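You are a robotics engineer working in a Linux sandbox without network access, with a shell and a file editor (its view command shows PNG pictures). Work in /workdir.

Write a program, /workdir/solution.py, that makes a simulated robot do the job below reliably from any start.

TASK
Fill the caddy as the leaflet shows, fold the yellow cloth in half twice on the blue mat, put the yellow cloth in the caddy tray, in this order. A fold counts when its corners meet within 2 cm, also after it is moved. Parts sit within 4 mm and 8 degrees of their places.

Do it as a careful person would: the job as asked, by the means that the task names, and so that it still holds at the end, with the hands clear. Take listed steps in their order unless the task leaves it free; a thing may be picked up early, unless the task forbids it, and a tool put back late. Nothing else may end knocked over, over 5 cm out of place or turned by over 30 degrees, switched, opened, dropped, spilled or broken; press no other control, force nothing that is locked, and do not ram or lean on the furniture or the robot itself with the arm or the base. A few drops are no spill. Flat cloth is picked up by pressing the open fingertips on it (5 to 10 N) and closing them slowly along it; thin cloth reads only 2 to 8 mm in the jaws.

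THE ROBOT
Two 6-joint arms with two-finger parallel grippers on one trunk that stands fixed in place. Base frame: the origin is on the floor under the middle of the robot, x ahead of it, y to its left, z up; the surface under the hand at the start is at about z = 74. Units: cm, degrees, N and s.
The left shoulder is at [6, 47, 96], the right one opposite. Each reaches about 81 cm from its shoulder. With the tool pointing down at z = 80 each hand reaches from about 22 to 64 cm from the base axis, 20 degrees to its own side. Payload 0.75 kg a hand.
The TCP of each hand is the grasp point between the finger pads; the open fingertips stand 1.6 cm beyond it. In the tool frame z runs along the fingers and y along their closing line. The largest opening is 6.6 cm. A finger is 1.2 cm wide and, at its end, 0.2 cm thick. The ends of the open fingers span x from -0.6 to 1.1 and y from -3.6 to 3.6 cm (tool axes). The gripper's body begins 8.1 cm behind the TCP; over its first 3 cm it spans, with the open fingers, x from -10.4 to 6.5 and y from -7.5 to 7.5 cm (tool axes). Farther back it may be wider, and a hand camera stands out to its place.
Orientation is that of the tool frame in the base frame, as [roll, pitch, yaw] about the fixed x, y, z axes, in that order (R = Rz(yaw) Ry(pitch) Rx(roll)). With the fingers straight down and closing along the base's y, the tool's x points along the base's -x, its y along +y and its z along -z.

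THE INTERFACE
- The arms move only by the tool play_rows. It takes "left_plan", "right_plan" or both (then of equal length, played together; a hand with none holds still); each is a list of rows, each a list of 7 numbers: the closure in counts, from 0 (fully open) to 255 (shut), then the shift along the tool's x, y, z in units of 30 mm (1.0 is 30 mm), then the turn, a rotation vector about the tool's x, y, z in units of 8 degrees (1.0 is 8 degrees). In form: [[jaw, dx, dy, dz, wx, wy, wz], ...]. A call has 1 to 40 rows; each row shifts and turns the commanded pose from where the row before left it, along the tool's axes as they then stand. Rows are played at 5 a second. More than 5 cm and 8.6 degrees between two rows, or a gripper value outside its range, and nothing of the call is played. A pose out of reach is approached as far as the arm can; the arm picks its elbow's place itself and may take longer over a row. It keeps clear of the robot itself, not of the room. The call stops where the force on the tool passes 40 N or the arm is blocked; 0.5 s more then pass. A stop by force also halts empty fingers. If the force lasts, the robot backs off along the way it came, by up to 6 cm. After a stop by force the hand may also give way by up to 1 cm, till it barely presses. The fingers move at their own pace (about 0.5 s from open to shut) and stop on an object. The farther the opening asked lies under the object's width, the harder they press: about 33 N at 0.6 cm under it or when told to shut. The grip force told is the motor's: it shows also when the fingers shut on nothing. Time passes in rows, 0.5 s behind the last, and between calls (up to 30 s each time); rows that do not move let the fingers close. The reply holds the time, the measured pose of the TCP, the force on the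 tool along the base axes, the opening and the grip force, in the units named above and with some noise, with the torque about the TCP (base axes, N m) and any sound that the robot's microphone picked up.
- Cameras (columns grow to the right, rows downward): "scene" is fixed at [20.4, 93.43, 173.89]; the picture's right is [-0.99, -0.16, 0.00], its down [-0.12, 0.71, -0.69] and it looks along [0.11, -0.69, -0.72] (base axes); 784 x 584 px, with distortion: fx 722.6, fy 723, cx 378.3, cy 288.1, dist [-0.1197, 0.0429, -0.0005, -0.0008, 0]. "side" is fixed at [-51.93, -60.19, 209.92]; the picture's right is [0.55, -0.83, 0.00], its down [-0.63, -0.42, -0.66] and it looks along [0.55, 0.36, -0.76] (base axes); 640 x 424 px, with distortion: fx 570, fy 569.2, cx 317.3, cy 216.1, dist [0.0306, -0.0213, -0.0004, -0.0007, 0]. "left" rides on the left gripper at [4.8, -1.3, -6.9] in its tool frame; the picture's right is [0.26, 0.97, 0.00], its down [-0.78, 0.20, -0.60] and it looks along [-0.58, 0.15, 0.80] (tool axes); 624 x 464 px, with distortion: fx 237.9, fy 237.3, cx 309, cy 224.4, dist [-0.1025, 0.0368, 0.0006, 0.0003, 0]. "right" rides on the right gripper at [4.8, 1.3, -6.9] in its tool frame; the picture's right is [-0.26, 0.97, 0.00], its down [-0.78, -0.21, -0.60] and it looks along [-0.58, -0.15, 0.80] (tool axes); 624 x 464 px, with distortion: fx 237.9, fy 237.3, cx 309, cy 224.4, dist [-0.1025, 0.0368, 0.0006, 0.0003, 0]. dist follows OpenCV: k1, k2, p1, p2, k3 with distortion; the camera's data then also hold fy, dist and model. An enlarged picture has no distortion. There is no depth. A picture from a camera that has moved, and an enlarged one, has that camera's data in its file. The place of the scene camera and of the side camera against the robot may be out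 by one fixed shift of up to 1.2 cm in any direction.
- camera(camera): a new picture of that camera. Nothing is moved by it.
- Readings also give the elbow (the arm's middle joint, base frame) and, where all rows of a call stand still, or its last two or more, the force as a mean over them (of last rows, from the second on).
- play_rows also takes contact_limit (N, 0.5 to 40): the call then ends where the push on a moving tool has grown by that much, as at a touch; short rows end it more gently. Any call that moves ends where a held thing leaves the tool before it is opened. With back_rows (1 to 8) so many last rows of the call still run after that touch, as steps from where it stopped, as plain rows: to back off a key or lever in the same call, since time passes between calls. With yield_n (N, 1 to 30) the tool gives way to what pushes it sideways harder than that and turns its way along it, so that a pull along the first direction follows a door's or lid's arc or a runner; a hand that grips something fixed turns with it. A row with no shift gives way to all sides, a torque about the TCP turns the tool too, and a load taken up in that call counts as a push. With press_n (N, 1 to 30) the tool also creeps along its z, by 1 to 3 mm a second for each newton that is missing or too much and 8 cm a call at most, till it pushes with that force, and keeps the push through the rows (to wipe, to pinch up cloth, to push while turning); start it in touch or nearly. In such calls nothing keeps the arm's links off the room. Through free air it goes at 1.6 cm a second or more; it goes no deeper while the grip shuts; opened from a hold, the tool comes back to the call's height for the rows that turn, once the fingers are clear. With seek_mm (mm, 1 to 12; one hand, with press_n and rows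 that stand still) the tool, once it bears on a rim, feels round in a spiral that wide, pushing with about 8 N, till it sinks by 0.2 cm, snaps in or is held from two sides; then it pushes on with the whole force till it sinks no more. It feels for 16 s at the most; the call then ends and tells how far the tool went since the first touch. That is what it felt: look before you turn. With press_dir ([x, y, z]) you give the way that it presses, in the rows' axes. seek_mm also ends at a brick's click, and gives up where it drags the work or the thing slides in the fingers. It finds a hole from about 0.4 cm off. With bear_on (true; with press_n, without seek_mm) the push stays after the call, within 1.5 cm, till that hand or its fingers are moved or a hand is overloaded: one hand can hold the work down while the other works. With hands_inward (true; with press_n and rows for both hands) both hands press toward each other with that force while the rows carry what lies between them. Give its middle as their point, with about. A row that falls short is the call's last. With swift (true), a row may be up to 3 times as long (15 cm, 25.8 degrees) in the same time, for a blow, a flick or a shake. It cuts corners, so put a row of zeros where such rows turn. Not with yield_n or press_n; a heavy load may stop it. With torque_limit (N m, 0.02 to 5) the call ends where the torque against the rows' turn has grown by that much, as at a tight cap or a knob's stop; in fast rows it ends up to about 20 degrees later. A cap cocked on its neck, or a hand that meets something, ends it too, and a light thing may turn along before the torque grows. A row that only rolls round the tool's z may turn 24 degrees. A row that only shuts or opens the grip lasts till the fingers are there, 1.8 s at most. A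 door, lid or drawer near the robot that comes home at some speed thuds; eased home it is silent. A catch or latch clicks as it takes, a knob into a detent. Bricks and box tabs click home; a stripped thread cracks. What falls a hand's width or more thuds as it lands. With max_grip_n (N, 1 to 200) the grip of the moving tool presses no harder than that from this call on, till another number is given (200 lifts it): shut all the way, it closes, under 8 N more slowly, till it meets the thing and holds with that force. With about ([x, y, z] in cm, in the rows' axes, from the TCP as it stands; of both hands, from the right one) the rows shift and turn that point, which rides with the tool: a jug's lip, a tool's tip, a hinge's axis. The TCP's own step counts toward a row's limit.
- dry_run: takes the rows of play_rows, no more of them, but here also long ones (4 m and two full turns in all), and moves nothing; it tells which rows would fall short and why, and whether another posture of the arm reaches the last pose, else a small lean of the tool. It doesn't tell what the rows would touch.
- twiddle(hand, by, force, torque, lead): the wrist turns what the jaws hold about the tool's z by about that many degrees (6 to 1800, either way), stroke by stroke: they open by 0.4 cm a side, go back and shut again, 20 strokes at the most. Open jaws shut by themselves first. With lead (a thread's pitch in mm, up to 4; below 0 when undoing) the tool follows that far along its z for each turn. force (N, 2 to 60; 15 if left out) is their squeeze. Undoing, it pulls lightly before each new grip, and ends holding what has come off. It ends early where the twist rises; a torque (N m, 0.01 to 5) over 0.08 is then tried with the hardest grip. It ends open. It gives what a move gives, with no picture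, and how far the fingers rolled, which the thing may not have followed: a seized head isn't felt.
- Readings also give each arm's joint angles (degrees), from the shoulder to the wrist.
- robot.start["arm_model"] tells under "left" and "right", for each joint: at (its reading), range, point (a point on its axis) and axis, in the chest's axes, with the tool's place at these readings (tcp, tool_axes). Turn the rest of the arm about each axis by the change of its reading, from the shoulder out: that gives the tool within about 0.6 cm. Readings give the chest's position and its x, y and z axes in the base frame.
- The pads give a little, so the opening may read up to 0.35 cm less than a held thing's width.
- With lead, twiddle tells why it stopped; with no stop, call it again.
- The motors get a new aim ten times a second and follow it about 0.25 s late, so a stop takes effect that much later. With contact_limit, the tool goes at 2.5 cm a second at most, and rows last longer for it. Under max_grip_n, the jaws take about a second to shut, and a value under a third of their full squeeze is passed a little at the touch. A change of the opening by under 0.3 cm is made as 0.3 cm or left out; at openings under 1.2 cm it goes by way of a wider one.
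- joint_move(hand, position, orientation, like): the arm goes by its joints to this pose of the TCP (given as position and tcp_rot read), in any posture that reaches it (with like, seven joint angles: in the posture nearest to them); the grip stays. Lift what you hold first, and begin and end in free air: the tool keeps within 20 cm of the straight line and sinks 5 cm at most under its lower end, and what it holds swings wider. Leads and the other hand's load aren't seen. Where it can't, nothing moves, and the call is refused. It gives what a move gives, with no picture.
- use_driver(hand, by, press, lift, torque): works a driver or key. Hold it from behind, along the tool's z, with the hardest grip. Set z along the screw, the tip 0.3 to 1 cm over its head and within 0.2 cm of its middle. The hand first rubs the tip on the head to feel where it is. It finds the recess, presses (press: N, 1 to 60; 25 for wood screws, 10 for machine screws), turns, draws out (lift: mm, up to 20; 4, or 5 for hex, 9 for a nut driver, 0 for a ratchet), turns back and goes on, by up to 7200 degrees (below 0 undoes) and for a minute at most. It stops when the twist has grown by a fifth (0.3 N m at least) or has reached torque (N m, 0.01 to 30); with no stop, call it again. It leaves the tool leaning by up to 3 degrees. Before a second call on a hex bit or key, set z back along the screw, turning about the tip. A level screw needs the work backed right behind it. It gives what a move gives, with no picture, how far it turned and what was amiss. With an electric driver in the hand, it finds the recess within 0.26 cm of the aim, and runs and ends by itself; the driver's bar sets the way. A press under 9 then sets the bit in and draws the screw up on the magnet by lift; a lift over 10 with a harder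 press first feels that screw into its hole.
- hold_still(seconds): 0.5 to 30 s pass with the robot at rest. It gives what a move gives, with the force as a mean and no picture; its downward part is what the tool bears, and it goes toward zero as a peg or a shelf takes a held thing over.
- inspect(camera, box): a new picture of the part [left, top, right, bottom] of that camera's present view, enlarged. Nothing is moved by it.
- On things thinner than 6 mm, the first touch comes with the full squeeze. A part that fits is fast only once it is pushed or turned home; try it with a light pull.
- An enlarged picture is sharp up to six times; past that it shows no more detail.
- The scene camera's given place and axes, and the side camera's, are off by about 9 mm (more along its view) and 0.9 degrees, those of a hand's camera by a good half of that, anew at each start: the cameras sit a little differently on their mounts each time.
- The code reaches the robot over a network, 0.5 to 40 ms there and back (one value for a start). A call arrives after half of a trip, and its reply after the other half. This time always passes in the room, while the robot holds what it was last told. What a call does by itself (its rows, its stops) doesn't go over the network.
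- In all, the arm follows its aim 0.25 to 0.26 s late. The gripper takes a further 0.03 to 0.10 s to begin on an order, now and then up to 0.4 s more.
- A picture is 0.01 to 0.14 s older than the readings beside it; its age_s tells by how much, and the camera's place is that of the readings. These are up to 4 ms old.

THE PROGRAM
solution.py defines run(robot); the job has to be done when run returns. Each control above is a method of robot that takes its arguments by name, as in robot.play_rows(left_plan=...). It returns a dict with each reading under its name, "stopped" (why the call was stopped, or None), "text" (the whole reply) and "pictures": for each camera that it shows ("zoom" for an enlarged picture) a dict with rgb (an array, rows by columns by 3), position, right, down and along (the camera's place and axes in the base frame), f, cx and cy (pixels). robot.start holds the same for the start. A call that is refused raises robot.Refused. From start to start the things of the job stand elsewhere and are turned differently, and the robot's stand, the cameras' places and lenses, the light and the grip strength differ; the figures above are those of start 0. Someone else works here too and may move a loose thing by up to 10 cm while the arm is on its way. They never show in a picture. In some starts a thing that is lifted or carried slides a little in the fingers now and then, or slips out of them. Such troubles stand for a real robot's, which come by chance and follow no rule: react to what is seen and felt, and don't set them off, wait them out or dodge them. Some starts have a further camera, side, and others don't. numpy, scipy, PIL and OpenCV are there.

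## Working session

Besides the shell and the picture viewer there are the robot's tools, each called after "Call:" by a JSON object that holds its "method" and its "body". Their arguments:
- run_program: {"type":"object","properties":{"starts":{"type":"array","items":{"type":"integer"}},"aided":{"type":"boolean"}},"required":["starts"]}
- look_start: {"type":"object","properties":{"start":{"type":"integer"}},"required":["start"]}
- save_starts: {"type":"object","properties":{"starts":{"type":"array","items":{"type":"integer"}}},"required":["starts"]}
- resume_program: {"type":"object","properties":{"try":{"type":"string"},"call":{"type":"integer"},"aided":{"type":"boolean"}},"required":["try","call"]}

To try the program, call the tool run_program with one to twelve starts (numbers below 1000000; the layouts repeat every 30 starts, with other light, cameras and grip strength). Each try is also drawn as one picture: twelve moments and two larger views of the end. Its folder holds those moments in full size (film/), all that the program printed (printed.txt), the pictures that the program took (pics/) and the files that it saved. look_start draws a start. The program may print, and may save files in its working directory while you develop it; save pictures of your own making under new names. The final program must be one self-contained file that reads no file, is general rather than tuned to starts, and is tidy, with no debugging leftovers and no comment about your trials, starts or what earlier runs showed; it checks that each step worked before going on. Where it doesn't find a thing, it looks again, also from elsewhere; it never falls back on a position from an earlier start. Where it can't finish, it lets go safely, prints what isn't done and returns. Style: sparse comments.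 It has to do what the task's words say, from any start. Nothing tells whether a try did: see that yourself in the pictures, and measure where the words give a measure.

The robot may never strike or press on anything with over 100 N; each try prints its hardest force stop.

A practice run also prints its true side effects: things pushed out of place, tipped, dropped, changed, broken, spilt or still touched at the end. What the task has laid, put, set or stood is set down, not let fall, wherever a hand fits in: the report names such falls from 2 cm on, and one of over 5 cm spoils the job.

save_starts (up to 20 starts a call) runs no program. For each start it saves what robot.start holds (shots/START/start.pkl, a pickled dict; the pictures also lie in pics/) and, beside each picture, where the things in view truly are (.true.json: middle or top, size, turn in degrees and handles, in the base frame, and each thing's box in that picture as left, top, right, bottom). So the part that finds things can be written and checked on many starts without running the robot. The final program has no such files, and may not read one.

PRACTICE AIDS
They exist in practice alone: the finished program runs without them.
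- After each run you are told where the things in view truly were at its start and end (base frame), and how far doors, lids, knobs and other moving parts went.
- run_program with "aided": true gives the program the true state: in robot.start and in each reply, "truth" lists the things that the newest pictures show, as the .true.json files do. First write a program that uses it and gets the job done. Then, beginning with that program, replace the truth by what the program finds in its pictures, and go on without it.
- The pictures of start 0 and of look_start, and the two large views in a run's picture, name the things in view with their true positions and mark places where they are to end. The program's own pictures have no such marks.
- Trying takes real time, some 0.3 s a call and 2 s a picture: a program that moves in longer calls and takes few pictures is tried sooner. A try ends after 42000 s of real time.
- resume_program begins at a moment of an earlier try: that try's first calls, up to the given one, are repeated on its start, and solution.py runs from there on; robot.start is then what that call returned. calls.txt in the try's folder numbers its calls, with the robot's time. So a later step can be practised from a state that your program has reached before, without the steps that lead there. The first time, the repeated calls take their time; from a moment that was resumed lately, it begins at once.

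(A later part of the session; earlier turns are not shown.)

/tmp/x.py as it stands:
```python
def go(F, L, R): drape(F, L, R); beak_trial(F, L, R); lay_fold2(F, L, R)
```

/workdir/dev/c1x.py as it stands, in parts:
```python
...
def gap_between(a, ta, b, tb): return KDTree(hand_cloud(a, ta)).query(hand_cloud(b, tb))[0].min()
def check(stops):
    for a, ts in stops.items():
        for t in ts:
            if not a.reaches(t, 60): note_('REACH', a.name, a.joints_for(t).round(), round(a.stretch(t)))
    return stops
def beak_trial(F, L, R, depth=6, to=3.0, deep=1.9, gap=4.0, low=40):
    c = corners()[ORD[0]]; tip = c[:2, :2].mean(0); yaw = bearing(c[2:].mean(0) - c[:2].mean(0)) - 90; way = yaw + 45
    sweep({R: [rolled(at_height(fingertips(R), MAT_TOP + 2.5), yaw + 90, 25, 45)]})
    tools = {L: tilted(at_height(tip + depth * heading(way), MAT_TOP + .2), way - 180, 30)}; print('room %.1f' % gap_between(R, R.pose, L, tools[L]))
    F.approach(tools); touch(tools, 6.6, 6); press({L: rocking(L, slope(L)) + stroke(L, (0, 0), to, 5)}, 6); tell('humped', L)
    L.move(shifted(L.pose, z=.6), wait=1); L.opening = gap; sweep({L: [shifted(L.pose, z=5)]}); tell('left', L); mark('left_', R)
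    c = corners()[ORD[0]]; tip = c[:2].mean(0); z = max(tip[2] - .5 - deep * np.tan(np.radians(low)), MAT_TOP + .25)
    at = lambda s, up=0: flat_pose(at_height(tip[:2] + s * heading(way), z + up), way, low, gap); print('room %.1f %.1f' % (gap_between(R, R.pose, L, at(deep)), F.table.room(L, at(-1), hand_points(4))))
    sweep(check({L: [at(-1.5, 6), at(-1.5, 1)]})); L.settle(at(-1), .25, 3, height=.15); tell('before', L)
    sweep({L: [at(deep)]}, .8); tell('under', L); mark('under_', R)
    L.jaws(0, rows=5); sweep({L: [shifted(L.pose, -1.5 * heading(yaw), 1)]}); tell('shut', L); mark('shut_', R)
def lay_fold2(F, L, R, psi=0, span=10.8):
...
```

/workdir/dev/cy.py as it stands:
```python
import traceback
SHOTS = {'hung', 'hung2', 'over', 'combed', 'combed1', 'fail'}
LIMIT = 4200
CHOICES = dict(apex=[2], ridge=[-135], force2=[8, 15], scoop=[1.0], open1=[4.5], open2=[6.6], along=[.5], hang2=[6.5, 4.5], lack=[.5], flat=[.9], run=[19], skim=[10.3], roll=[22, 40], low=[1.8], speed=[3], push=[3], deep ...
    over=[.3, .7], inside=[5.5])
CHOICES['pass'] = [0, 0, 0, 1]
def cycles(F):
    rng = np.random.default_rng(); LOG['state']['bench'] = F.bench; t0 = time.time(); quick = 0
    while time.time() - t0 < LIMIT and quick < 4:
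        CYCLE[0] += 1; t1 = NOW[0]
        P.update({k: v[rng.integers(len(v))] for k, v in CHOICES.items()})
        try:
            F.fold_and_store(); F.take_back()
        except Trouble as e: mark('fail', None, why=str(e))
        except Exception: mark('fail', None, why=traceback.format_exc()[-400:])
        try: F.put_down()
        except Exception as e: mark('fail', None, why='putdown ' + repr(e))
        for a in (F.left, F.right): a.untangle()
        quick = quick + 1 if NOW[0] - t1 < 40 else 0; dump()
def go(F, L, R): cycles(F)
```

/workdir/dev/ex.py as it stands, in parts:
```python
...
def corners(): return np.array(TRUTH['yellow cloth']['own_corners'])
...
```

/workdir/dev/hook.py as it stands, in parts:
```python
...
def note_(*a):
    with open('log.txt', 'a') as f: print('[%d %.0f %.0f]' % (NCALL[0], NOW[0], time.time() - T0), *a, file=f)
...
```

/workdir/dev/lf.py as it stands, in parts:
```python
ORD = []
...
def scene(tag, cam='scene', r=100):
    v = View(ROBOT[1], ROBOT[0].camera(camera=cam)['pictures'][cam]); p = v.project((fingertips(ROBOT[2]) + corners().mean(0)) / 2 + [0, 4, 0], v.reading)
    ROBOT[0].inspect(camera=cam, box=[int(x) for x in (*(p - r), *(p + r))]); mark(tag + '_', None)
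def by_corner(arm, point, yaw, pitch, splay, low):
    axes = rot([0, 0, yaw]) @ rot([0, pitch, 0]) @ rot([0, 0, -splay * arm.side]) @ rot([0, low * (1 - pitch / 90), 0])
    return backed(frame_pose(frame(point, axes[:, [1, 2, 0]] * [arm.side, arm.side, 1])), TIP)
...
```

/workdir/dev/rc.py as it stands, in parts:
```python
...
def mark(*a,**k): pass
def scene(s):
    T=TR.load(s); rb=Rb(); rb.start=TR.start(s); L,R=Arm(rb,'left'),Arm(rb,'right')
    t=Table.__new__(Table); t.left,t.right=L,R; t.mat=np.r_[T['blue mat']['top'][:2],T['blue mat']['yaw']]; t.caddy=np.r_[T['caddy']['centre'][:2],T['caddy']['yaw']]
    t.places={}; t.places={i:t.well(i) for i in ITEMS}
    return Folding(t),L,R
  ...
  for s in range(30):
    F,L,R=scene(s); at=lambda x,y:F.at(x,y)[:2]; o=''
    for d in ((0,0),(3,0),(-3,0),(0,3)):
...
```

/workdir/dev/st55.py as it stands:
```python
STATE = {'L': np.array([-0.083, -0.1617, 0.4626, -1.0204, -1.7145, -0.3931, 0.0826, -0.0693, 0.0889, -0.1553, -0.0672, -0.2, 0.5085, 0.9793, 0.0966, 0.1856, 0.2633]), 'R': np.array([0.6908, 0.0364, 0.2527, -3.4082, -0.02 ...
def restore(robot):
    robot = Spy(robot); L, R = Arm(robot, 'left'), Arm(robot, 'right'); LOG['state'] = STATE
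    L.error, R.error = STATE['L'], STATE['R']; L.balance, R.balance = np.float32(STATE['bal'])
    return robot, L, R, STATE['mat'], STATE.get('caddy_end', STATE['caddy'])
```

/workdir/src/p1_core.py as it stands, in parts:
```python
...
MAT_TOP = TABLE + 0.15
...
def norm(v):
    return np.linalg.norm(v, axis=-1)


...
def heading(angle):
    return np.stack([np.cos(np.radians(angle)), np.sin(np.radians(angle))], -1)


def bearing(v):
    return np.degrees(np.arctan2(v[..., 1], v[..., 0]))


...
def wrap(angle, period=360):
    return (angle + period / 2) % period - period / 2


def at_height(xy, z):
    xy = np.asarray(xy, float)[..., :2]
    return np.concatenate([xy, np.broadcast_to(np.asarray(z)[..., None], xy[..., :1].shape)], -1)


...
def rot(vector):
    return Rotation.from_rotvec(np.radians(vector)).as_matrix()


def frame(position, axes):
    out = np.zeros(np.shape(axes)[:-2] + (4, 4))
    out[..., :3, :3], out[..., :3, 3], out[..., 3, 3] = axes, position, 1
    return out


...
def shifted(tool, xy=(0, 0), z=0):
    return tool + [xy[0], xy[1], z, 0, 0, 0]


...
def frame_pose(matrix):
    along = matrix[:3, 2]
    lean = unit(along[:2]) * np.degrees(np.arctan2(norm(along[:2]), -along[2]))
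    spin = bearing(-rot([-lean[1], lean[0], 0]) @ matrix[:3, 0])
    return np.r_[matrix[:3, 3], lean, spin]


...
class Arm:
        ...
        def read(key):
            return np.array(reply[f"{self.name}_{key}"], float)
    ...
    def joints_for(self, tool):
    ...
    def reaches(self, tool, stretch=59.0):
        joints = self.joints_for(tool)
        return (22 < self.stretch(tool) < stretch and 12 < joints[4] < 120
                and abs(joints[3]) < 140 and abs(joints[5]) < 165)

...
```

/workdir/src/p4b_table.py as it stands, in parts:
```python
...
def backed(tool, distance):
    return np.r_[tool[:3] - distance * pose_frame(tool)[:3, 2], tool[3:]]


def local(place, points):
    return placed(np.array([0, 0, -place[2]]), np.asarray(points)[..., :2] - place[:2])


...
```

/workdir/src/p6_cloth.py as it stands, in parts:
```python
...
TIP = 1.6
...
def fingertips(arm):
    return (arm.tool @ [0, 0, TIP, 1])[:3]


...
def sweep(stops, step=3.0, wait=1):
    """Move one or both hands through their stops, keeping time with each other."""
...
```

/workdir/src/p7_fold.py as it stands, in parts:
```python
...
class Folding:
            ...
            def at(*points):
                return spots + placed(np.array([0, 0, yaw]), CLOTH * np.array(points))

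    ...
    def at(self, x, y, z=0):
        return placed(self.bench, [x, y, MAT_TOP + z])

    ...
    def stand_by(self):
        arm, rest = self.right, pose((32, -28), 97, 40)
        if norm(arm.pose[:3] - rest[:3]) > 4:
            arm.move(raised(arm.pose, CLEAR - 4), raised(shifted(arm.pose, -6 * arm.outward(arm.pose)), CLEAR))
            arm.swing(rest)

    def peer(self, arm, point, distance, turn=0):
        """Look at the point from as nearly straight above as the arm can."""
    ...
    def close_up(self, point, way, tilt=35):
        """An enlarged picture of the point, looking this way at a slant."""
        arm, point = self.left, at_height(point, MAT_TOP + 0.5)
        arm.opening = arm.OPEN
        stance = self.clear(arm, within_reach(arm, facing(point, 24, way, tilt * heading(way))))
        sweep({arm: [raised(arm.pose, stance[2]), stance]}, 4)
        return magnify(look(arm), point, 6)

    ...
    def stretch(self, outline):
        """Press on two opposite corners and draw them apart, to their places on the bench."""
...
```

View /workdir/view/a.png

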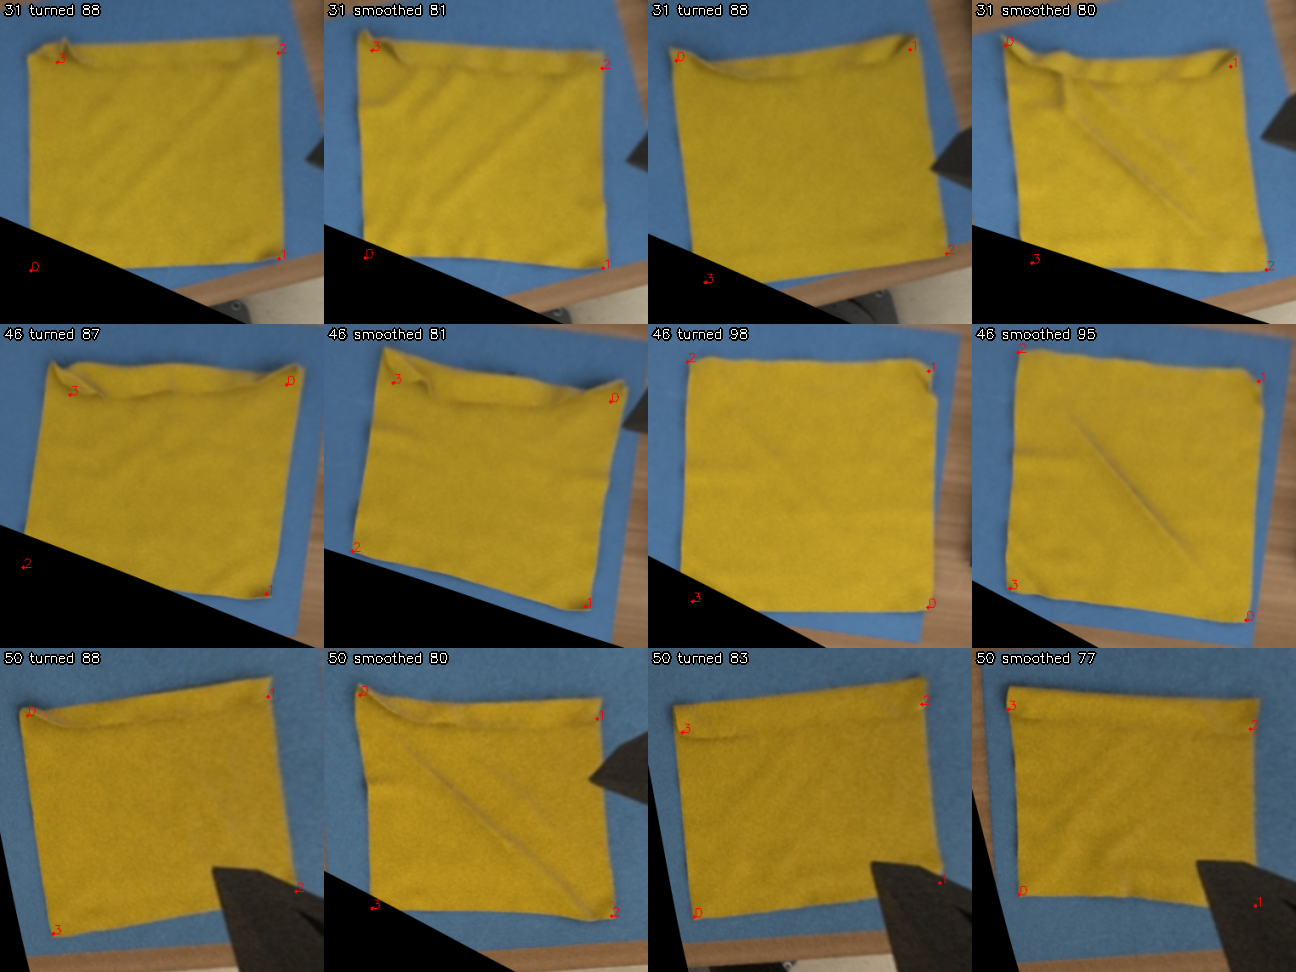

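```bash
cd /workdir
cat runs/082*/printed.txt; grep REACH runs/082*/log.txt; python3 dev/tg.py 082 '.*_' 6
```

```text
strip   0.19 2.50 z3.3 13.7 x[-12.4,-11.9,-12.7,-13.0] y[-3.2,-3.0,26.6,26.3] z[0.6,0.3,0.3,0.5] pairs 0.6 0.5 max 29.8
room 0.5
humped  0.19 3.04 z2.8 0.7 x[-12.5,-11.4,-13.3,-13.6] y[-2.8,-2.4,24.8,24.6] z[2.4,2.2,0.2,0.4] pairs 1.2 0.4 max 27.7
left    0.19 3.97 z2.8 5.4 x[-12.3,-11.5,-13.2,-13.5] y[-3.7,-3.2,25.1,24.8] z[1.1,1.0,0.2,0.4] pairs 0.9 0.5 max 28.7
room 3.9 1.7
before  0.19 3.94 z2.8 1.8 x[-12.3,-11.5,-13.2,-13.5] y[-3.7,-3.2,25.1,24.8] z[1.1,1.0,0.2,0.4] pairs 0.9 0.5 max 28.7
under   0.19 3.97 z2.8 1.8 x[-11.4,-10.8,-13.2,-13.5] y[-2.9,-3.2,25.1,24.8] z[1.2,1.6,0.2,0.4] pairs 0.8 0.5 max 28.4
shut    0.19 0.26 z2.8 2.3 x[-12.3,-11.7,-13.0,-13.3] y[-1.6,-1.4,25.8,25.4] z[3.1,2.8,0.2,0.3] pairs 0.7 0.5 max 27.6
span 11.3
hung    0.19 0.26 z31.3 33.2 x[-0.5,-0.5,0.7,1.7] y[12.4,11.6,14.9,15.7] z[34.4,34.1,5.7,6.7] pairs 0.9 1.6 max 28.8
combed  0.19 0.26 z29.7 31.3 x[-0.5,-0.4,0.5,1.3] y[12.1,11.3,14.1,15.0] z[32.3,32.1,3.6,4.5] pairs 0.8 1.5 max 28.8
laid    0.19 0.26 z12.7 14.2 x[-0.1,-0.1,-15.9,-10.1] y[12.3,11.5,14.9,13.0] z[15.3,15.1,0.0,0.0] pairs 0.8 6.1 max 22.1
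down    0.19 0.26 z2.5 1.8 x[-2.2,-2.4,-7.7,-1.0] y[11.7,11.1,12.5,11.5] z[3.2,2.6,0.0,-0.1] pairs 0.9 6.8 max 6.8
open    1.50 1.44 z3.3 1.6 x[-3.0,-2.6,-7.6,-1.1] y[12.0,11.2,12.2,11.3] z[3.0,2.9,0.0,0.0] pairs 1.0 6.6 max 6.6
square  1.50 6.59 z21.7 16.7 x[-2.2,-1.7,-5.2,1.6] y[52.4,51.6,51.6,50.9] z[2.2,1.9,0.0,0.0] pairs 0.9 6.8 max 6.8
t 599.1 255
[46 571 182] REACH right [ 101.  -21.  138.  -15.   23. -166.] 27
[46 571 182] REACH right [ 101.  -21.  138.  -15.   23. -166.] 27
[55 580 222] REACH right [ 47.  65.  24.  22.  59. 119.] 60
[55 580 222] REACH right [ 67.  77.  17. -22.  70.  94.] 61
20
```

View /workdir/view/a.png

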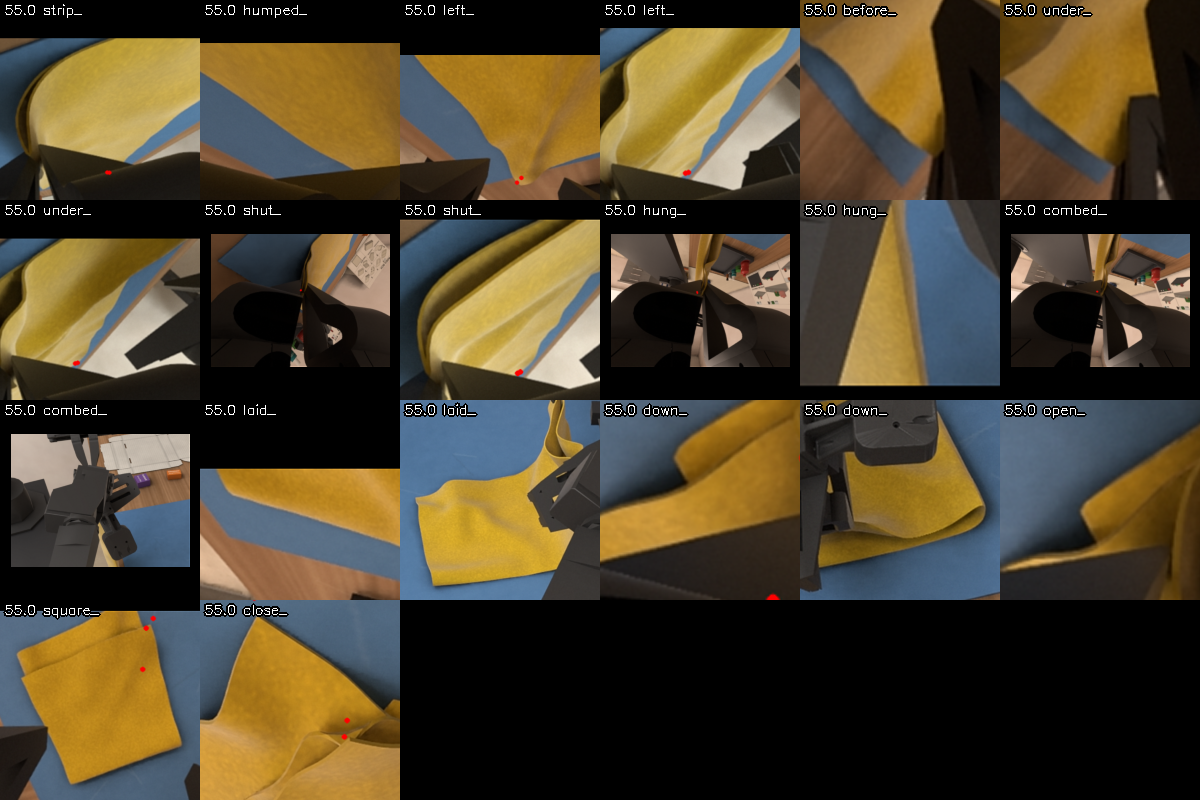

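```bash
cd /workdir; cat > dev/c2x.py <<'E'
def page2(F, L, R, steer=7, over=15, arc=((-10, 14.5, 110), (-5, 12, 130), (-1.3, 8.5, 150), (.2, 5, 170), (.2, 2.3, 180)), low=40, end=(0, 14)):
    yaw = F.yaw; arms = R, L; d = local(np.r_[fingertips(L)[:2], yaw + 90], fingertips(R)[:2]); print('d', d)
    def hands(tip, way, pitch):
        panel = rot([0, 0, way]) @ rot([0, pitch, 0]); l = tip + panel @ [1.2, -1.2, 0]; l[2] -= .8 * abs(np.cos(np.radians(pitch))); r = l + panel @ [d[0], d[1] - .4, 0]
        p = min(pitch, 90); axes = rot([0, 0, way]) @ rot([0, p, 0]) @ rot([25 + 50 * p / 90, 0, 0]) @ rot([0, -45, 0]) @ np.diag([-1, 1, -1])
        return backed(frame_pose(frame(r, axes)), TIP), by_corner(L, l, way, pitch, 45, low)
    def go2(stops, step=2):
        note_('ROOM', [round(gap_between(R, s[0], L, s[1]), 1) for s in stops]); sweep(check({R: [s[0] for s in stops], L: [s[1] for s in stops]}), step)
    def say(tag, arm=L):
        mark(tag + '_', arm); c = corners()[ORD[0]]
        print(tag.ljust(7), *[k + str(v.round(1).tolist()).replace(' ', '') for k, v in zip('xyz', (*local(F.bench, c).T, c[:, 2] - 74.3))], 'max %.1f' % norm(c[:, None] - c).max())
    a = fingertips(L) - 1.7 * at_height(heading(yaw + 45), 0); b = F.at(*end, steer)
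    go2([hands(at_height(a + t * (b - a), MAT_TOP + z), yaw + 90 - turn, pitch) for t, z, turn, pitch in ((.1, 5, 5, 20), (.4, steer, 35, 50), (.7, steer, 65, 75), (1, steer, 90 + over, 85))]); say('steered'); scene('steered', r=130)
    go2([hands(F.at(*end, 15.5), yaw, 90)]); say('raised'); scene('raised', r=130)
    for x, z, pitch in arc:
        c = corners()[ORD[0]]
        if pitch == arc[0][2]: way = yaw + .5 * wrap(bearing(c[2:].mean(0) - c[:2].mean(0)) - yaw)
        go2([hands(at_height(c[2:, :2].mean(0) + x * heading(way), MAT_TOP + z), way, pitch)]); say('arc')
    scene('down')
    R.opening = L.opening = 1.5; sweep({a: [a.pose] * 2 for a in arms})
    sweep({R: [shifted(R.pose, 2 * heading(way), 1.5), shifted(R.pose, 3 * heading(way - 90), 9)], L: [shifted(L.pose, 3 * heading(way + 45), 1), shifted(L.pose, 4 * heading(way + 45), 9)]}, 1.5)
    F.stand_by(); F.peer(L, corners().mean(0) - [7, 7, 0], 26); say('square'); F.close_up(corners().mean(0), yaw - 90); mark('close_', None)
E
sed -i "s/; tell('humped', L)$//; s/; tell('before', L)$//; s/; mark('left_', R)//; s/; mark('under_', R)//; s/; mark('shut_', R)//" dev/c1x.py
echo 'def go(F, L, R): drape(F, L, R); beak_trial(F, L, R); page2(F, L, R)' > /tmp/x.py; dev/mk.sh dev/st55.py dev/rs.py dev/cy.py dev/ex.py dev/lf.py dev/c1x.py dev/c2x.py /tmp/x.py
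```

```text
(no output)
```

Call:
{"method": "resume_program", "body": {"try": "068_start55", "call": 326, "aided": true}}

```text
start 55: the program ran to its end; ended at 596 s after 65 calls; force stops 0; side effects: none; picture: runs/083_start55/film.png
truly, at the start (base frame, cm): air duster middle [30.6, -3.7, 79.9], turned -101.0 degrees; putty pot middle [28.4, -20.5, 76.8], turned 137.0 degrees; screen spray middle [32.1, -10.4, 79.3], turned 51.0 degrees; swab tube middle [29.6, 2.0, 78.0], turned 95.0 degrees; keyboard brush middle [26.2, -9.1, 77.8], turned -59.0 degrees; yellow cloth middle [55.0, 25.1, 76.1], its own corners [[43.8, 27.1, 75.4], [48.0, 23.1, 74.3], [58.9, 15.5, 74.3], [61.8, 37.7, 74.4]], 30% lying open; blue mat top [50.3, 23.5, 74.2], turned -98.0 degrees; caddy tray top [47.4, -11.4, 74.4], turned -98.0 degrees; caddy middle [50.3, -11.8, 75.5], turned -98.0 degrees
truly, at the end (base frame, cm): air duster middle [61.0, -6.7, 80.3], turned -157.0 degrees; putty pot middle [60.1, -11.9, 77.2], turned 99.0 degrees; screen spray middle [59.3, -16.6, 79.7], turned 106.0 degrees; swab tube middle [58.4, -20.9, 78.4], turned 101.0 degrees; keyboard brush middle [57.7, -24.6, 78.2], turned -49.0 degrees; yellow cloth middle [37.9, 20.0, 74.8], its own corners [[43.3, 30.0, 74.5], [35.0, 24.7, 75.7], [43.8, 25.7, 76.4], [42.7, 30.5, 74.8]], 29% lying open; blue mat top [50.3, 23.5, 74.2], turned -98.0 degrees; caddy tray top [46.3, -12.6, 74.4], turned -101.0 degrees; fan carton middle [49.6, 57.4, 75.2], turned -91.0 degrees; paste carton middle [61.5, 56.2, 75.1], turned -14.0 degrees; white spares box right front ear middle [46.2, 66.7, 74.1], turned to -0.0 degrees (shut 90.0, open 0.0); caddy middle [49.3, -13.2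, 75.5], turned -101.0 degrees; white spares box right side middle [55.9, 65.3, 74.1], turned to 0.0 degrees (shut 90.0, open 0.0); white spares box right back ear middle [65.3, 64.0, 74.1], turned to 0.0 degrees (shut 90.0, open 0.0); white spares box front wall middle [48.2, 78.9, 74.1], turned to -0.0 degrees (shut 90.0, open 0.0); white spares box right lid wing middle [74.8, 63.6, 74.1], turned to 0.0 degrees (shut 90.0, open 0.0)
truly, parts that move: white spares box right side turns from 90 (shut) to 0 (open) degrees: 0 at the start, 0 to 0 on the way, 0 at the end; white spares box right front ear turns from 90 (shut) to 0 (open) degrees: -0 at the start, -0 to -0 on the way, -0 at the end; white spares box right back ear turns from 90 (shut) to 0 (open) degrees: 0 at the start, 0 to 0 on the way, 0 at the end; white spares box right lid wing turns from 90 (shut) to 0 (open) degrees: 0 at the start, 0 to 0 on the way, 0 at the end; white spares box front wall turns from 90 (shut) to 0 (open) degrees: -0 at the start, -0 to -0 on the way, -0 at the end
strip   0.19 2.53 z3.5 14.1 x[-12.4,-11.8,-11.1,-11.8] y[-3.2,-2.8,26.9,26.5] z[0.5,0.3,0.2,0.4] pairs 0.7 0.9 max 30.1
room 0.4
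left    0.19 3.97 z2.5 5.4 x[-12.8,-11.8,-12.2,-12.8] y[-2.8,-3.0,25.6,25.1] z[0.6,0.7,0.2,0.4] pairs 1.0 0.8 max 28.6
room 4.5 1.7
under   0.19 3.97 z2.5 1.8 x[-12.0,-11.3,-12.2,-12.8] y[-1.9,-2.8,25.6,25.1] z[0.7,1.2,0.2,0.4] pairs 1.1 0.8 max 28.3
shut    0.19 0.26 z2.5 2.4 x[-12.8,-12.2,-12.0,-12.7] y[-0.6,-1.7,26.0,25.6] z[2.9,3.1,0.2,0.4] pairs 1.3 0.8 max 27.8
d [  0.47 -11.73]
steered x[2.7,3.3,3.5,2.8] y[2.5,1.4,28.8,28.4] z[3.3,3.5,0.2,0.4] max 27.7
raised  x[-0.6,-0.7,7.5,6.7] y[14.0,13.4,23.8,24.1] z[15.8,16.9,0.2,0.4] max 21.3
arc     x[-2.5,-2.0,9.1,8.5] y[19.7,19.1,24.5,24.9] z[13.9,15.0,0.2,0.4] max 19.3
arc     x[-1.1,-0.5,8.7,8.0] y[20.2,19.6,24.4,24.7] z[13.2,14.2,0.2,0.4] max 17.5
arc     x[3.6,4.5,8.7,8.1] y[20.8,20.1,24.4,24.8] z[9.8,10.5,0.2,0.4] max 12.0
arc     x[4.3,4.9,8.7,8.1] y[20.7,20.2,24.4,24.8] z[9.2,9.8,0.2,0.4] max 11.2
arc     x[4.8,5.5,8.7,8.1] y[20.6,20.1,24.4,24.8] z[8.3,8.8,0.2,0.4] max 10.1
square  x[9.9,1.4,8.7,8.1] y[20.2,17.9,24.4,24.8] z[2.1,1.4,0.2,0.5] max 9.9
t 596.4 227
```

```bash
cd /workdir; grep -E 'REACH|ROOM|STOP|shut' runs/083*/log.txt | sed 's/np.float64//g'; python3 dev/tg.py 083 '(steered|raised|arc|down|square|close)_' 4
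```

```text
[35 568 160] MARK shut_ 0.26 0.19 {}
[35 568 160] ROOM [(7.5), (8.5), (9.7), (10.1)]
[35 568 160] REACH right [ 41.  79.  14.  42.  79. -16.] 64
[35 568 160] REACH right [42. 76. 14. 39. 84. 37.] 61
[35 568 160] REACH right [65. 39. 94. 71. 10. 98.] 45
[35 568 160] REACH left [ -37.   20.  136. -124.   28.  167.] 28
[39 568 165] ROOM [(10.4)]
[43 574 184] ROOM [(10.8)]
[43 574 184] REACH right [ 51.  72.  14.  47.  80. 109.] 61
[45 576 191] ROOM [(11.2)]
[45 576 191] REACH right [ 48.  74.  14.  47.  80. 105.] 67
[47 576 194] ROOM [(10.7)]
[47 576 194] REACH right [ 47.  77.  14.  48.  79. 102.] 69
[49 578 200] ROOM [(10.2)]
[49 578 200] REACH right [ 46.  79.  14.  48.  77. 100.] 70
[51 579 203] ROOM [(9.9)]
[51 579 203] REACH right [46. 81. 14. 49. 76. 99.] 70
12
```

View /workdir/view/a.png

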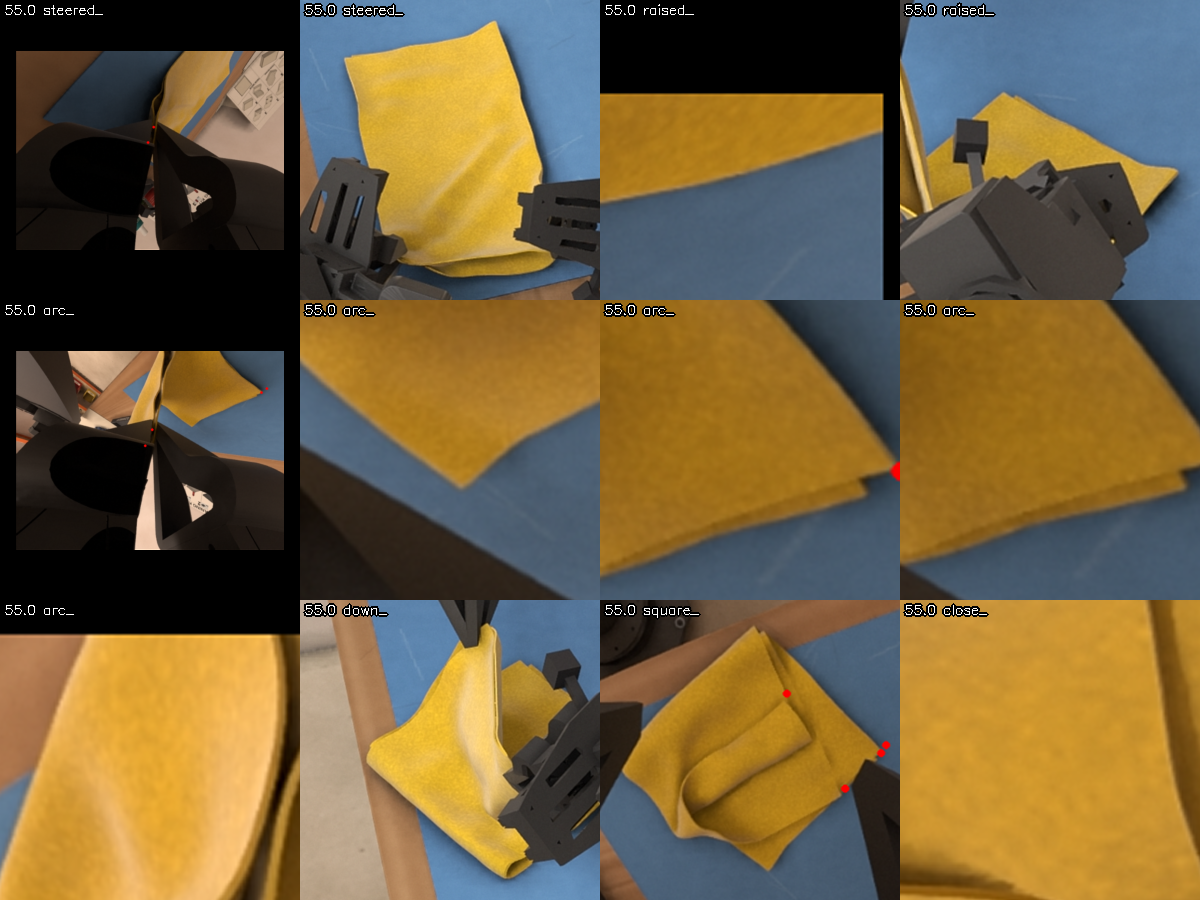

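```bash
cd /workdir; cat > dev/c2x.py <<'E'
def hands(L, R, d, r, way, pitch, low=40):
    """r: where the crease's end is"""
    panel = rot([0, 0, way]) @ rot([0, pitch, 0]); l = r + panel @ [1.2, 13.3, 0]; l[2] -= .8 * abs(np.cos(np.radians(pitch))); r = l + panel @ [d[0], d[1] - .3, 0]
    roll = 25 + 50 * min(pitch, 90) / 90
    for p, s in sorted(product(range(0, 131, 5), (45, 35, 25)), key=lambda o: abs(o[0] - pitch) + 45 - o[1]):
        tool = backed(frame_pose(frame(r, rot([0, 0, way]) @ rot([0, p, 0]) @ rot([roll, 0, 0]) @ rot([0, -s, 0]) @ np.diag([-1, 1, -1]))), TIP)
        if R.reaches(tool, 59.5): break
    return tool, by_corner(L, l, way, pitch, 45, low)
def page_plan(F, L, R, d, a, end=16):
    yaw = F.yaw; b = F.at(end - 3, 0)
    lift = [hands(L, R, d, at_height(a + k * (b - a) + [0, 5 * np.sin(np.pi * k), 0], MAT_TOP + z), yaw + 90 - turn, pitch)
            for k, z, turn, pitch in ((.2, 9, 0, 25), (.5, 18, 15, 55), (.8, 27, 40, 80), (1, 33, 70, 90), (1, 33, 90, 90))]
    lay = [hands(L, R, d, F.at(end + x, 0, z), yaw, 90) for x, z in ((2, 31.5), (-2, 28), (-8, 24), (-13, 18.5), (-15, 15.5))]
    return lift, lay
ARC = ((-10, 14.5, 110), (-5, 12, 130), (-1.3, 8.5, 150), (.2, 5, 170), (.2, 2.3, 180))
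def page2(F, L, R, arc=ARC):
    yaw = F.yaw; arms = R, L; d = local(np.r_[fingertips(L)[:2], yaw + 90], fingertips(R)[:2]); print('d', d); d[0] += 1
    def go2(stops, step=2): sweep(check({R: [s[0] for s in stops], L: [s[1] for s in stops]}), step)
    def say(tag, arm=L):
        mark(tag + '_', arm); c = corners()[ORD[0]]
        print(tag.ljust(7), *[k + str(v.round(1).tolist()).replace(' ', '') for k, v in zip('xyz', (*local(F.bench, c).T, c[:, 2] - 74.3))], 'max %.1f' % norm(c[:, None] - c).max())
    lift, lay = page_plan(F, L, R, d, fingertips(R) - 3 * at_height(F.across, 0))
    go2(lift, 3); say('hung'); go2(lay, 3.5); say('laid'); scene('laid', r=130); way = yaw
    for x, z, pitch in arc:
        c = corners()[ORD[0]]
        go2([hands(L, R, d, at_height(c[2:, :2].mean(0) + x * heading(way) - 14.5 * F.across, MAT_TOP + z), way, pitch)]); say('arc')
    scene('down')
    R.opening = L.opening = 1.5; sweep({a: [a.pose] * 2 for a in arms})
    sweep({R: [shifted(R.pose, 1.5 * heading(way - 45), 1.5), shifted(R.pose, 3 * heading(way - 90), 9)], L: [shifted(L.pose, 3 * heading(way + 45), 1), shifted(L.pose, 4 * heading(way + 45), 9)]}, 1.5)
    F.stand_by(); F.peer(L, corners().mean(0) - [7, 7, 0], 26); say('square'); F.close_up(corners().mean(0), yaw - 90); mark('close_', None)
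E
cat > /tmp/a.py <<'E'
exec(open('/workdir/dev/rc.py').read().split("if __name__")[0])
for f in 'lf c1x c2x'.split(): exec(open('/workdir/dev/%s.py'%f).read())
F,L,R=scene(25); print(F.bench); d=np.array([1.5,-11.7])
a,b=page_plan(F,L,R,d,F.at(16,0))
for s in a+b+[hands(L,R,d,F.at(16+x,0,z),F.yaw,p) for x,z,p in ARC]: print(*['%s %d %d'%(A.joints_for(t).astype(int)[3:],A.stretch(t),A.reaches(t,60)) for A,t in zip((R,L),s)],s[0][3:].astype(int),'%.0f'%gap_between(R,s[0],L,s[1]))
E
python3 /tmp/a.py
```

```text
Traceback (most recent call last):
  File "/tmp/a.py", line 3, in <module>
    F,L,R=scene(25); print(F.bench); d=np.array([1.5,-11.7])
          ~~~~~^^^^
  File "<string>", line 7, in scene
NameError: name 'ROBOT' is not defined
```

```bash
cd /workdir; sed -i 's/^def scene(s):/def layout(s):/; s/F,L,R=scene(s)/F,L,R=layout(s)/' dev/rc.py; sed -i 's/=scene(25)/=layout(25)/' /tmp/a.py; python3 /tmp/a.py
```

```text
[ 30.55   8.75 -12.  ]
[ 64 168  86] 92 0 [ 55  60 -61] 41 1 [-71 -66  18] 9
[ 69  56 -25] 58 1 [ 65  37 -68] 30 1 [-14  64  38] 9
[41 64 49] 59 1 [-15  23  30] 31 1 [ -6  49 -12] 10
[ 29  65 100] 58 1 [-43  63  75] 43 1 [  2  44 -57] 10
[ 29  68 128] 59 1 [-45  84  88] 51 1 [  1  43 -85] 10
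[ 46  65 118] 59 1 [-44  87  86] 55 1 [ -2  54 -87] 10
[ 35  64 124] 58 1 [-45  79  94] 50 1 [ -2  44 -87] 10
[ 38  49 119] 54 1 [-48  70 103] 43 1 [ -2  44 -87] 10
[ 44  37 113] 50 1 [-53  61 114] 36 1 [ -2  44 -87] 10
[ 49  32 108] 49 1 [-56  56 120] 34 1 [ -2  44 -87] 10
[ 61  52 108] 53 1 [-51  64 101] 40 1 [-17  50 -95] 11
[ 69  70 118] 57 1 [-46  72  82] 46 1 [ -31   56 -104] 11
[ 65  71 119] 59 1 [-41  83  64] 52 1 [ -28   54 -101] 11
[ 79  68 109] 58 1 [-38  96  47] 57 1 [ -26   67 -108] 10
[ 79  68 109] 59 1 [-38 104  38] 59 1 [ -26   67 -108] 10
```

```bash
cd /workdir; sed -i 's/b = F.at(end - 3, 0)/b = F.at(end - 8, -3)/; s/\[0, 5 \* np.sin(np.pi \* k), 0\]/[0, -5 * np.sin(np.pi * k), 0]/' dev/c2x.py; python3 /tmp/a.py | head -7; sed -i 's/depth=6, to=3.0/depth=5.5, to=2.2/' dev/c1x.py; dev/mk.sh dev/st55.py dev/rs.py dev/cy.py dev/ex.py dev/lf.py dev/c1x.py dev/c2x.py /tmp/x.py
```

```text
[ 30.55   8.75 -12.  ]
[ 45  71 -29] 58 1 [ 50  66 -56] 47 1 [-20  39  57] 8
[40 83 12] 58 1 [ 57  47 -65] 39 1 [-24  32  23] 9
[41 84 63] 58 1 [ 15  23 -10] 33 1 [-21  35 -21] 10
[ 41  81 112] 58 1 [-42  57  70] 40 1 [-17  41 -66] 10
[ 34  60 126] 54 1 [-45  78  87] 47 1 [ -2  44 -87] 10
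[ 46  65 118] 59 1 [-44  87  86] 55 1 [ -2  54 -87] 10
```

Call:
{"method": "resume_program", "body": {"try": "068_start55", "call": 326, "aided": true}}

```text
start 55: the program ran to its end; ended at 601 s after 64 calls; force stops 0; side effects: none; picture: runs/084_start55/film.png
truly, at the start (base frame, cm): air duster middle [30.6, -3.7, 79.9], turned -101.0 degrees; putty pot middle [28.4, -20.5, 76.8], turned 137.0 degrees; screen spray middle [32.1, -10.4, 79.3], turned 51.0 degrees; swab tube middle [29.6, 2.0, 78.0], turned 95.0 degrees; keyboard brush middle [26.2, -9.1, 77.8], turned -59.0 degrees; yellow cloth middle [55.0, 25.1, 76.1], its own corners [[43.8, 27.1, 75.4], [48.0, 23.1, 74.3], [58.9, 15.5, 74.3], [61.8, 37.7, 74.4]], 30% lying open; blue mat top [50.3, 23.5, 74.2], turned -98.0 degrees; caddy tray top [47.4, -11.4, 74.4], turned -98.0 degrees; caddy middle [50.3, -11.8, 75.5], turned -98.0 degrees
truly, at the end (base frame, cm): air duster middle [61.0, -6.7, 80.3], turned -157.0 degrees; putty pot middle [60.1, -11.9, 77.2], turned 99.0 degrees; screen spray middle [59.3, -16.6, 79.7], turned 106.0 degrees; swab tube middle [58.4, -20.9, 78.4], turned 101.0 degrees; keyboard brush middle [57.7, -24.6, 78.2], turned -49.0 degrees; yellow cloth middle [43.3, 18.6, 74.6], its own corners [[50.3, 23.4, 74.3], [52.2, 24.1, 74.5], [53.0, 24.2, 74.3], [51.0, 23.2, 74.4]], 29% lying open; blue mat top [50.3, 23.5, 74.2], turned -98.0 degrees; caddy tray top [46.3, -12.6, 74.4], turned -101.0 degrees; fan carton middle [49.6, 57.4, 75.2], turned -91.0 degrees; paste carton middle [61.5, 56.2, 75.1], turned -14.0 degrees; caddy middle [49.3, -13.2, 75.5], turned -101.0 degrees; white spares box right side middle [55.9, 65.3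, 74.1], turned to 0.0 degrees (shut 90.0, open 0.0); white spares box right back ear middle [65.3, 64.0, 74.1], turned to 0.0 degrees (shut 90.0, open 0.0); white spares box right front ear middle [46.2, 66.7, 74.1], turned to -0.0 degrees (shut 90.0, open 0.0); white spares box right lid wing middle [74.8, 63.6, 74.1], turned to 0.0 degrees (shut 90.0, open 0.0)
truly, parts that move: white spares box right side turns from 90 (shut) to 0 (open) degrees: 0 at the start, 0 to 0 on the way, 0 at the end; white spares box right front ear turns from 90 (shut) to 0 (open) degrees: -0 at the start, -0 to -0 on the way, -0 at the end; white spares box right back ear turns from 90 (shut) to 0 (open) degrees: 0 at the start, 0 to 0 on the way, 0 at the end; white spares box right lid wing turns from 90 (shut) to 0 (open) degrees: 0 at the start, 0 to 0 on the way, 0 at the end
strip   0.19 2.50 z3.2 13.9 x[-12.6,-12.2,-11.9,-12.3] y[-3.0,-2.8,26.9,26.6] z[0.6,0.4,0.3,0.4] pairs 0.6 0.5 max 30.0
room 0.2
left    0.19 4.00 z2.6 5.7 x[-12.3,-11.6,-13.0,-13.3] y[-3.6,-3.0,25.2,24.9] z[1.4,1.3,0.3,0.4] pairs 0.9 0.4 max 28.8
room 4.0 1.7
under   0.19 4.00 z2.6 1.8 x[-11.9,-11.4,-13.0,-13.3] y[-3.3,-3.0,25.2,24.9] z[1.4,1.5,0.3,0.4] pairs 0.6 0.4 max 28.5
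shut    0.19 0.26 z2.6 2.3 x[-13.0,-12.5,-12.8,-13.1] y[-2.8,-2.3,25.8,25.6] z[4.5,3.6,0.3,0.4] pairs 1.2 0.4 max 28.9
d [  1.01 -11.34]
hung    x[7.6,7.4,8.5,9.9] y[12.4,11.8,14.8,15.4] z[34.6,34.0,4.6,5.7] max 30.1
laid    x[1.0,0.8,14.4,15.0] y[15.7,15.2,19.2,19.3] z[16.7,16.0,0.3,0.3] max 21.9
arc     x[4.4,4.1,16.8,17.4] y[20.3,19.7,18.9,18.8] z[15.5,14.9,0.3,0.3] max 20.1
arc     x[12.2,11.7,16.9,17.5] y[20.0,19.4,18.9,18.8] z[12.3,11.8,0.3,0.3] max 13.2
arc     x[14.4,14.0,16.9,17.5] y[19.6,19.1,18.9,18.8] z[10.6,10.1,0.3,0.3] max 10.8
arc     x[17.5,17.1,16.9,17.5] y[19.6,19.1,18.9,18.8] z[5.8,5.5,0.2,0.3] max 5.7
arc     x[17.7,17.3,16.8,17.4] y[19.8,19.1,18.9,18.8] z[3.9,3.6,0.1,0.3] max 4.0
square  x[19.2,18.4,16.7,17.4] y[20.2,20.0,19.0,18.9] z[0.0,0.2,0.0,0.1] max 2.8
t 601.2 252
```

```bash
cd /workdir; grep -E 'REACH|ROOM|STOP' runs/084*/log.txt | sed 's/np.float64//g'; python3 dev/tg.py 084 '(laid|down|square|close)_' 3
```

```text
5
```

View /workdir/view/a.png

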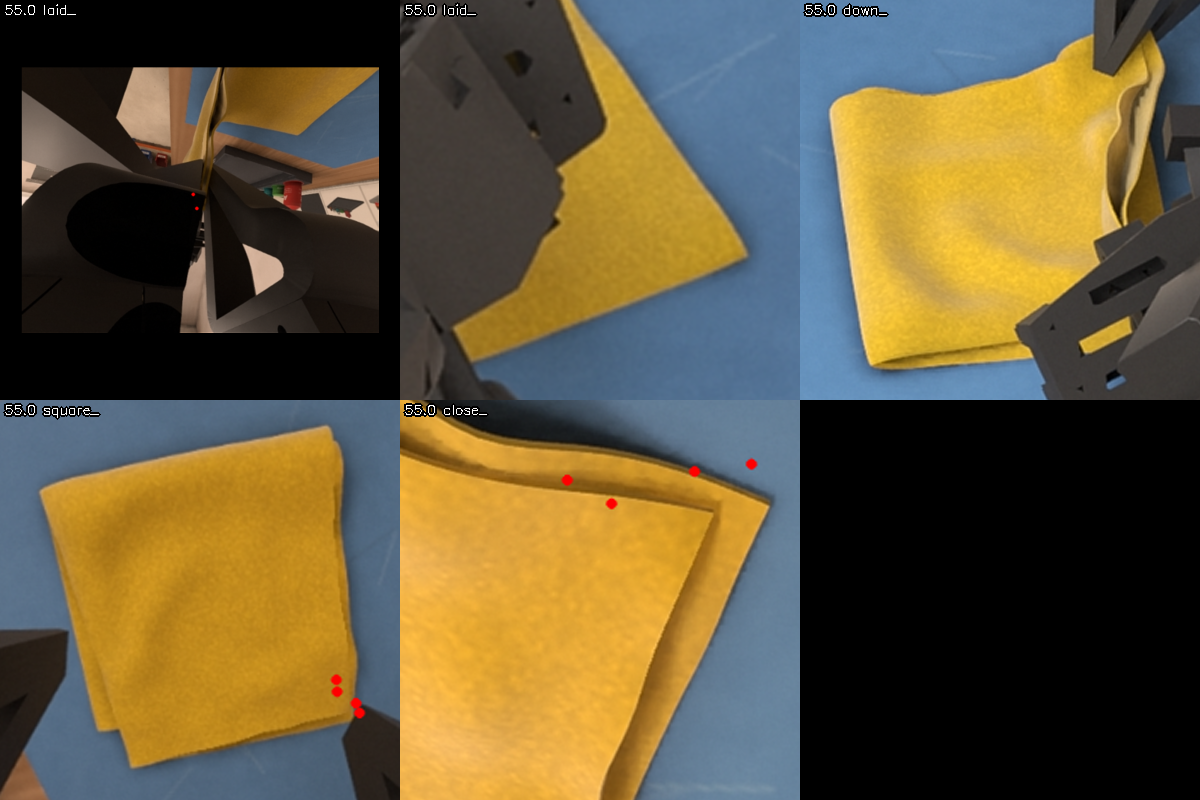

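```bash
cd /workdir
cp -r src /tmp/src_ctx14; cat src/p4b_table.py; grep -n -A14 -E '^def (facing|within_reach|park|look|magnify|grid|local|outside|backed)' src/p2_view.py src/p3_survey.py src/p4_items.py src/p5_caddy.py | sed 's/^[^ ]*py.[0-9]*.//' | awk '/^def /{p=($2 ~ /^(facing|within_reach|park|look|magnify|grid|local|outside|backed)\(/)} /^class /{p=0} p&&NF'
```

```text
# ---------------------------------------------------------------- room for the hands

def block(*spans):
    ticks = [np.linspace(low, high, int((high - low) / 1.7) + 2) for low, high in spans]
    return np.stack(np.meshgrid(*ticks), -1).reshape(-1, 3)


HAND_BODY = np.concatenate([block((-1.9, 2.4), (-7.5, 7.5), (-9.8, -7)), block((3, 6.7), (-2.4, 2.4), (-9.3, -7)),
                            block((-3.6, 2.5), (-3, 3), (-22, -10)), block((-10.6, -4), (-2.4, 2.4), (-14, -9.7))])


def hand_points(opening):
    fingers = [(x * min(0.6 + 0.42 * d, 2.8), side * (opening / 2 + y * np.clip(0.55 * d - 0.2, 0.2, 2.5)), 1.6 - d)
               for d in np.arange(0, 8.5, 0.9) for x in (-1, 0, 1) for y in (0, 1) for side in (-1, 1)]
    return np.concatenate([fingers, HAND_BODY])


def backed(tool, distance):
    return np.r_[tool[:3] - distance * pose_frame(tool)[:3, 2], tool[3:]]


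def local(place, points):
    return placed(np.array([0, 0, -place[2]]), np.asarray(points)[..., :2] - place[:2])


def outside(place, size, points):
    """How far the points lie outside a rectangle; negative inside it."""
    return (np.abs(local(place, points)) - size / 2).max(-1)


class Table:
    """Where things stand, and how much room they leave a hand."""

    def __init__(self, survey):
        self.left, self.right = survey.arms
        self.mat, self.caddy, self.places = survey.mat, survey.caddy, {}
        for item in ITEMS:
            spots = self.ground(self.caddy, 42)
            sure, place = find_standing(survey.views, item, spots[spots[:, 2] == TABLE])
            if sure > 0.35:
                self.places[item] = place

    def well(self, item):
        return Place(placed(self.caddy, [item.well, WELL_ROW, FLOOR]), UP)

    def move_caddy(self, caddy):
        seated = [item for item, place in self.places.items() if norm(place.foot - self.well(item).foot) < 0.1]
        self.caddy = caddy
        self.places.update({item: self.well(item) for item in seated})

    def ground(self, near, span):
        """Spots on the table and in the tray."""
        spots = grid(near, span, 0.4).reshape(-1, 2)
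        within = outside(self.caddy, CADDY_SIZE, spots) < 0
        free = ~within | (local(self.caddy, spots)[:, 1] < WELL_ROW - 3)
        return at_height(spots, np.where(within, FLOOR, TABLE))[free & (spots[:, 0] > STAND_FRONT) | ~free.any()]

    def room(self, arm, tool, hand, item=None):
        """Least distance from these points of the hand, and from the forearm, to all but the item."""
        matrix = pose_frame(tool)
        wrist = backed(tool, arm.HAND)[:3]
        forearm = wrist - at_height(np.outer(range(0, 25, 3), arm.outward(wrist)), 4)
        points = np.concatenate([hand @ matrix[:3, :3].T + matrix[:3, 3], forearm])
        xy, z = points[:, :2], points[:, 2]
        back, off = local(self.caddy, xy)[:, 1], outside(self.caddy, CADDY_SIZE, xy)
        top = np.where(norm(points - tool[:3]) > 6, z - TABLE, np.inf)
        stand = np.maximum(xy[:, 0] - STAND_FRONT - 1, z - STAND_TOP)
        leaflet = np.maximum(19 + 0.5 * (z - TABLE) - back, z - 101)
        walls = np.maximum(np.abs(off + 0.25) - 0.25, z - WALL_TOP)
        wells = np.max([off, WELL_ROW - 3 - back, z - RIM], 0) + 0.7
        items = []
        for other, (foot, axis) in self.places.items():
            aside, along = norm(np.cross(points - foot, axis)), (points - foot) @ axis
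            items += [np.max([aside - width / 2, along - height, -along], 0) for width, height
                      in ((other.width, other.shoulder), (other.cap_width, other.height)) if other is not item]
        return np.min([top, stand, leaflet, walls, wells, *items])
def grid(centre, half, cell):
    ticks = np.arange(-round(half / cell), round(half / cell) + 1) * cell
    return np.stack(np.meshgrid(centre[0] + ticks, centre[1] + ticks), -1)
def look(arm):
    return View(arm, arm.robot.camera(camera=arm.name)["pictures"][arm.name])
def magnify(view, point, radius):
    """An enlarged picture of what lies within the radius of the point."""
    half = radius * view.focal[0] / norm(point - view.frame[:3, 3])
    centre = np.clip(view.project(point), half, view.size - half)
    box = [int(edge) for edge in (*(centre - half), *(centre + half))]
    return View(view.arm, view.arm.robot.inspect(camera=view.arm.name, box=box)["pictures"]["zoom"])
def facing(point, distance, spin, lean=(0, 0)):
    """The pose from which the hand's camera sees the point clear of the fingers."""
    tool = pose(point, point[2], spin, lean)
    tool[:3] -= pose_frame(tool)[:3, :3] @ [4.8 - 0.2 * distance, 0, distance - 6.9]
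    return tool
--
def within_reach(arm, tool):
    """The pose, drawn toward the shoulder or pushed from it as far as the arm needs."""
    options = (shifted(tool, way * size * arm.outward(tool)) for size in range(60) for way in (-1, 1))
    return next((option for option in options if arm.reaches(option, 57)), tool)
def park(arm):
    rest = pose((30, 48 * arm.side), 106, 0)
    if norm(arm.pose[:3] - rest[:3]) > 4:
        travel(arm, rest)
```

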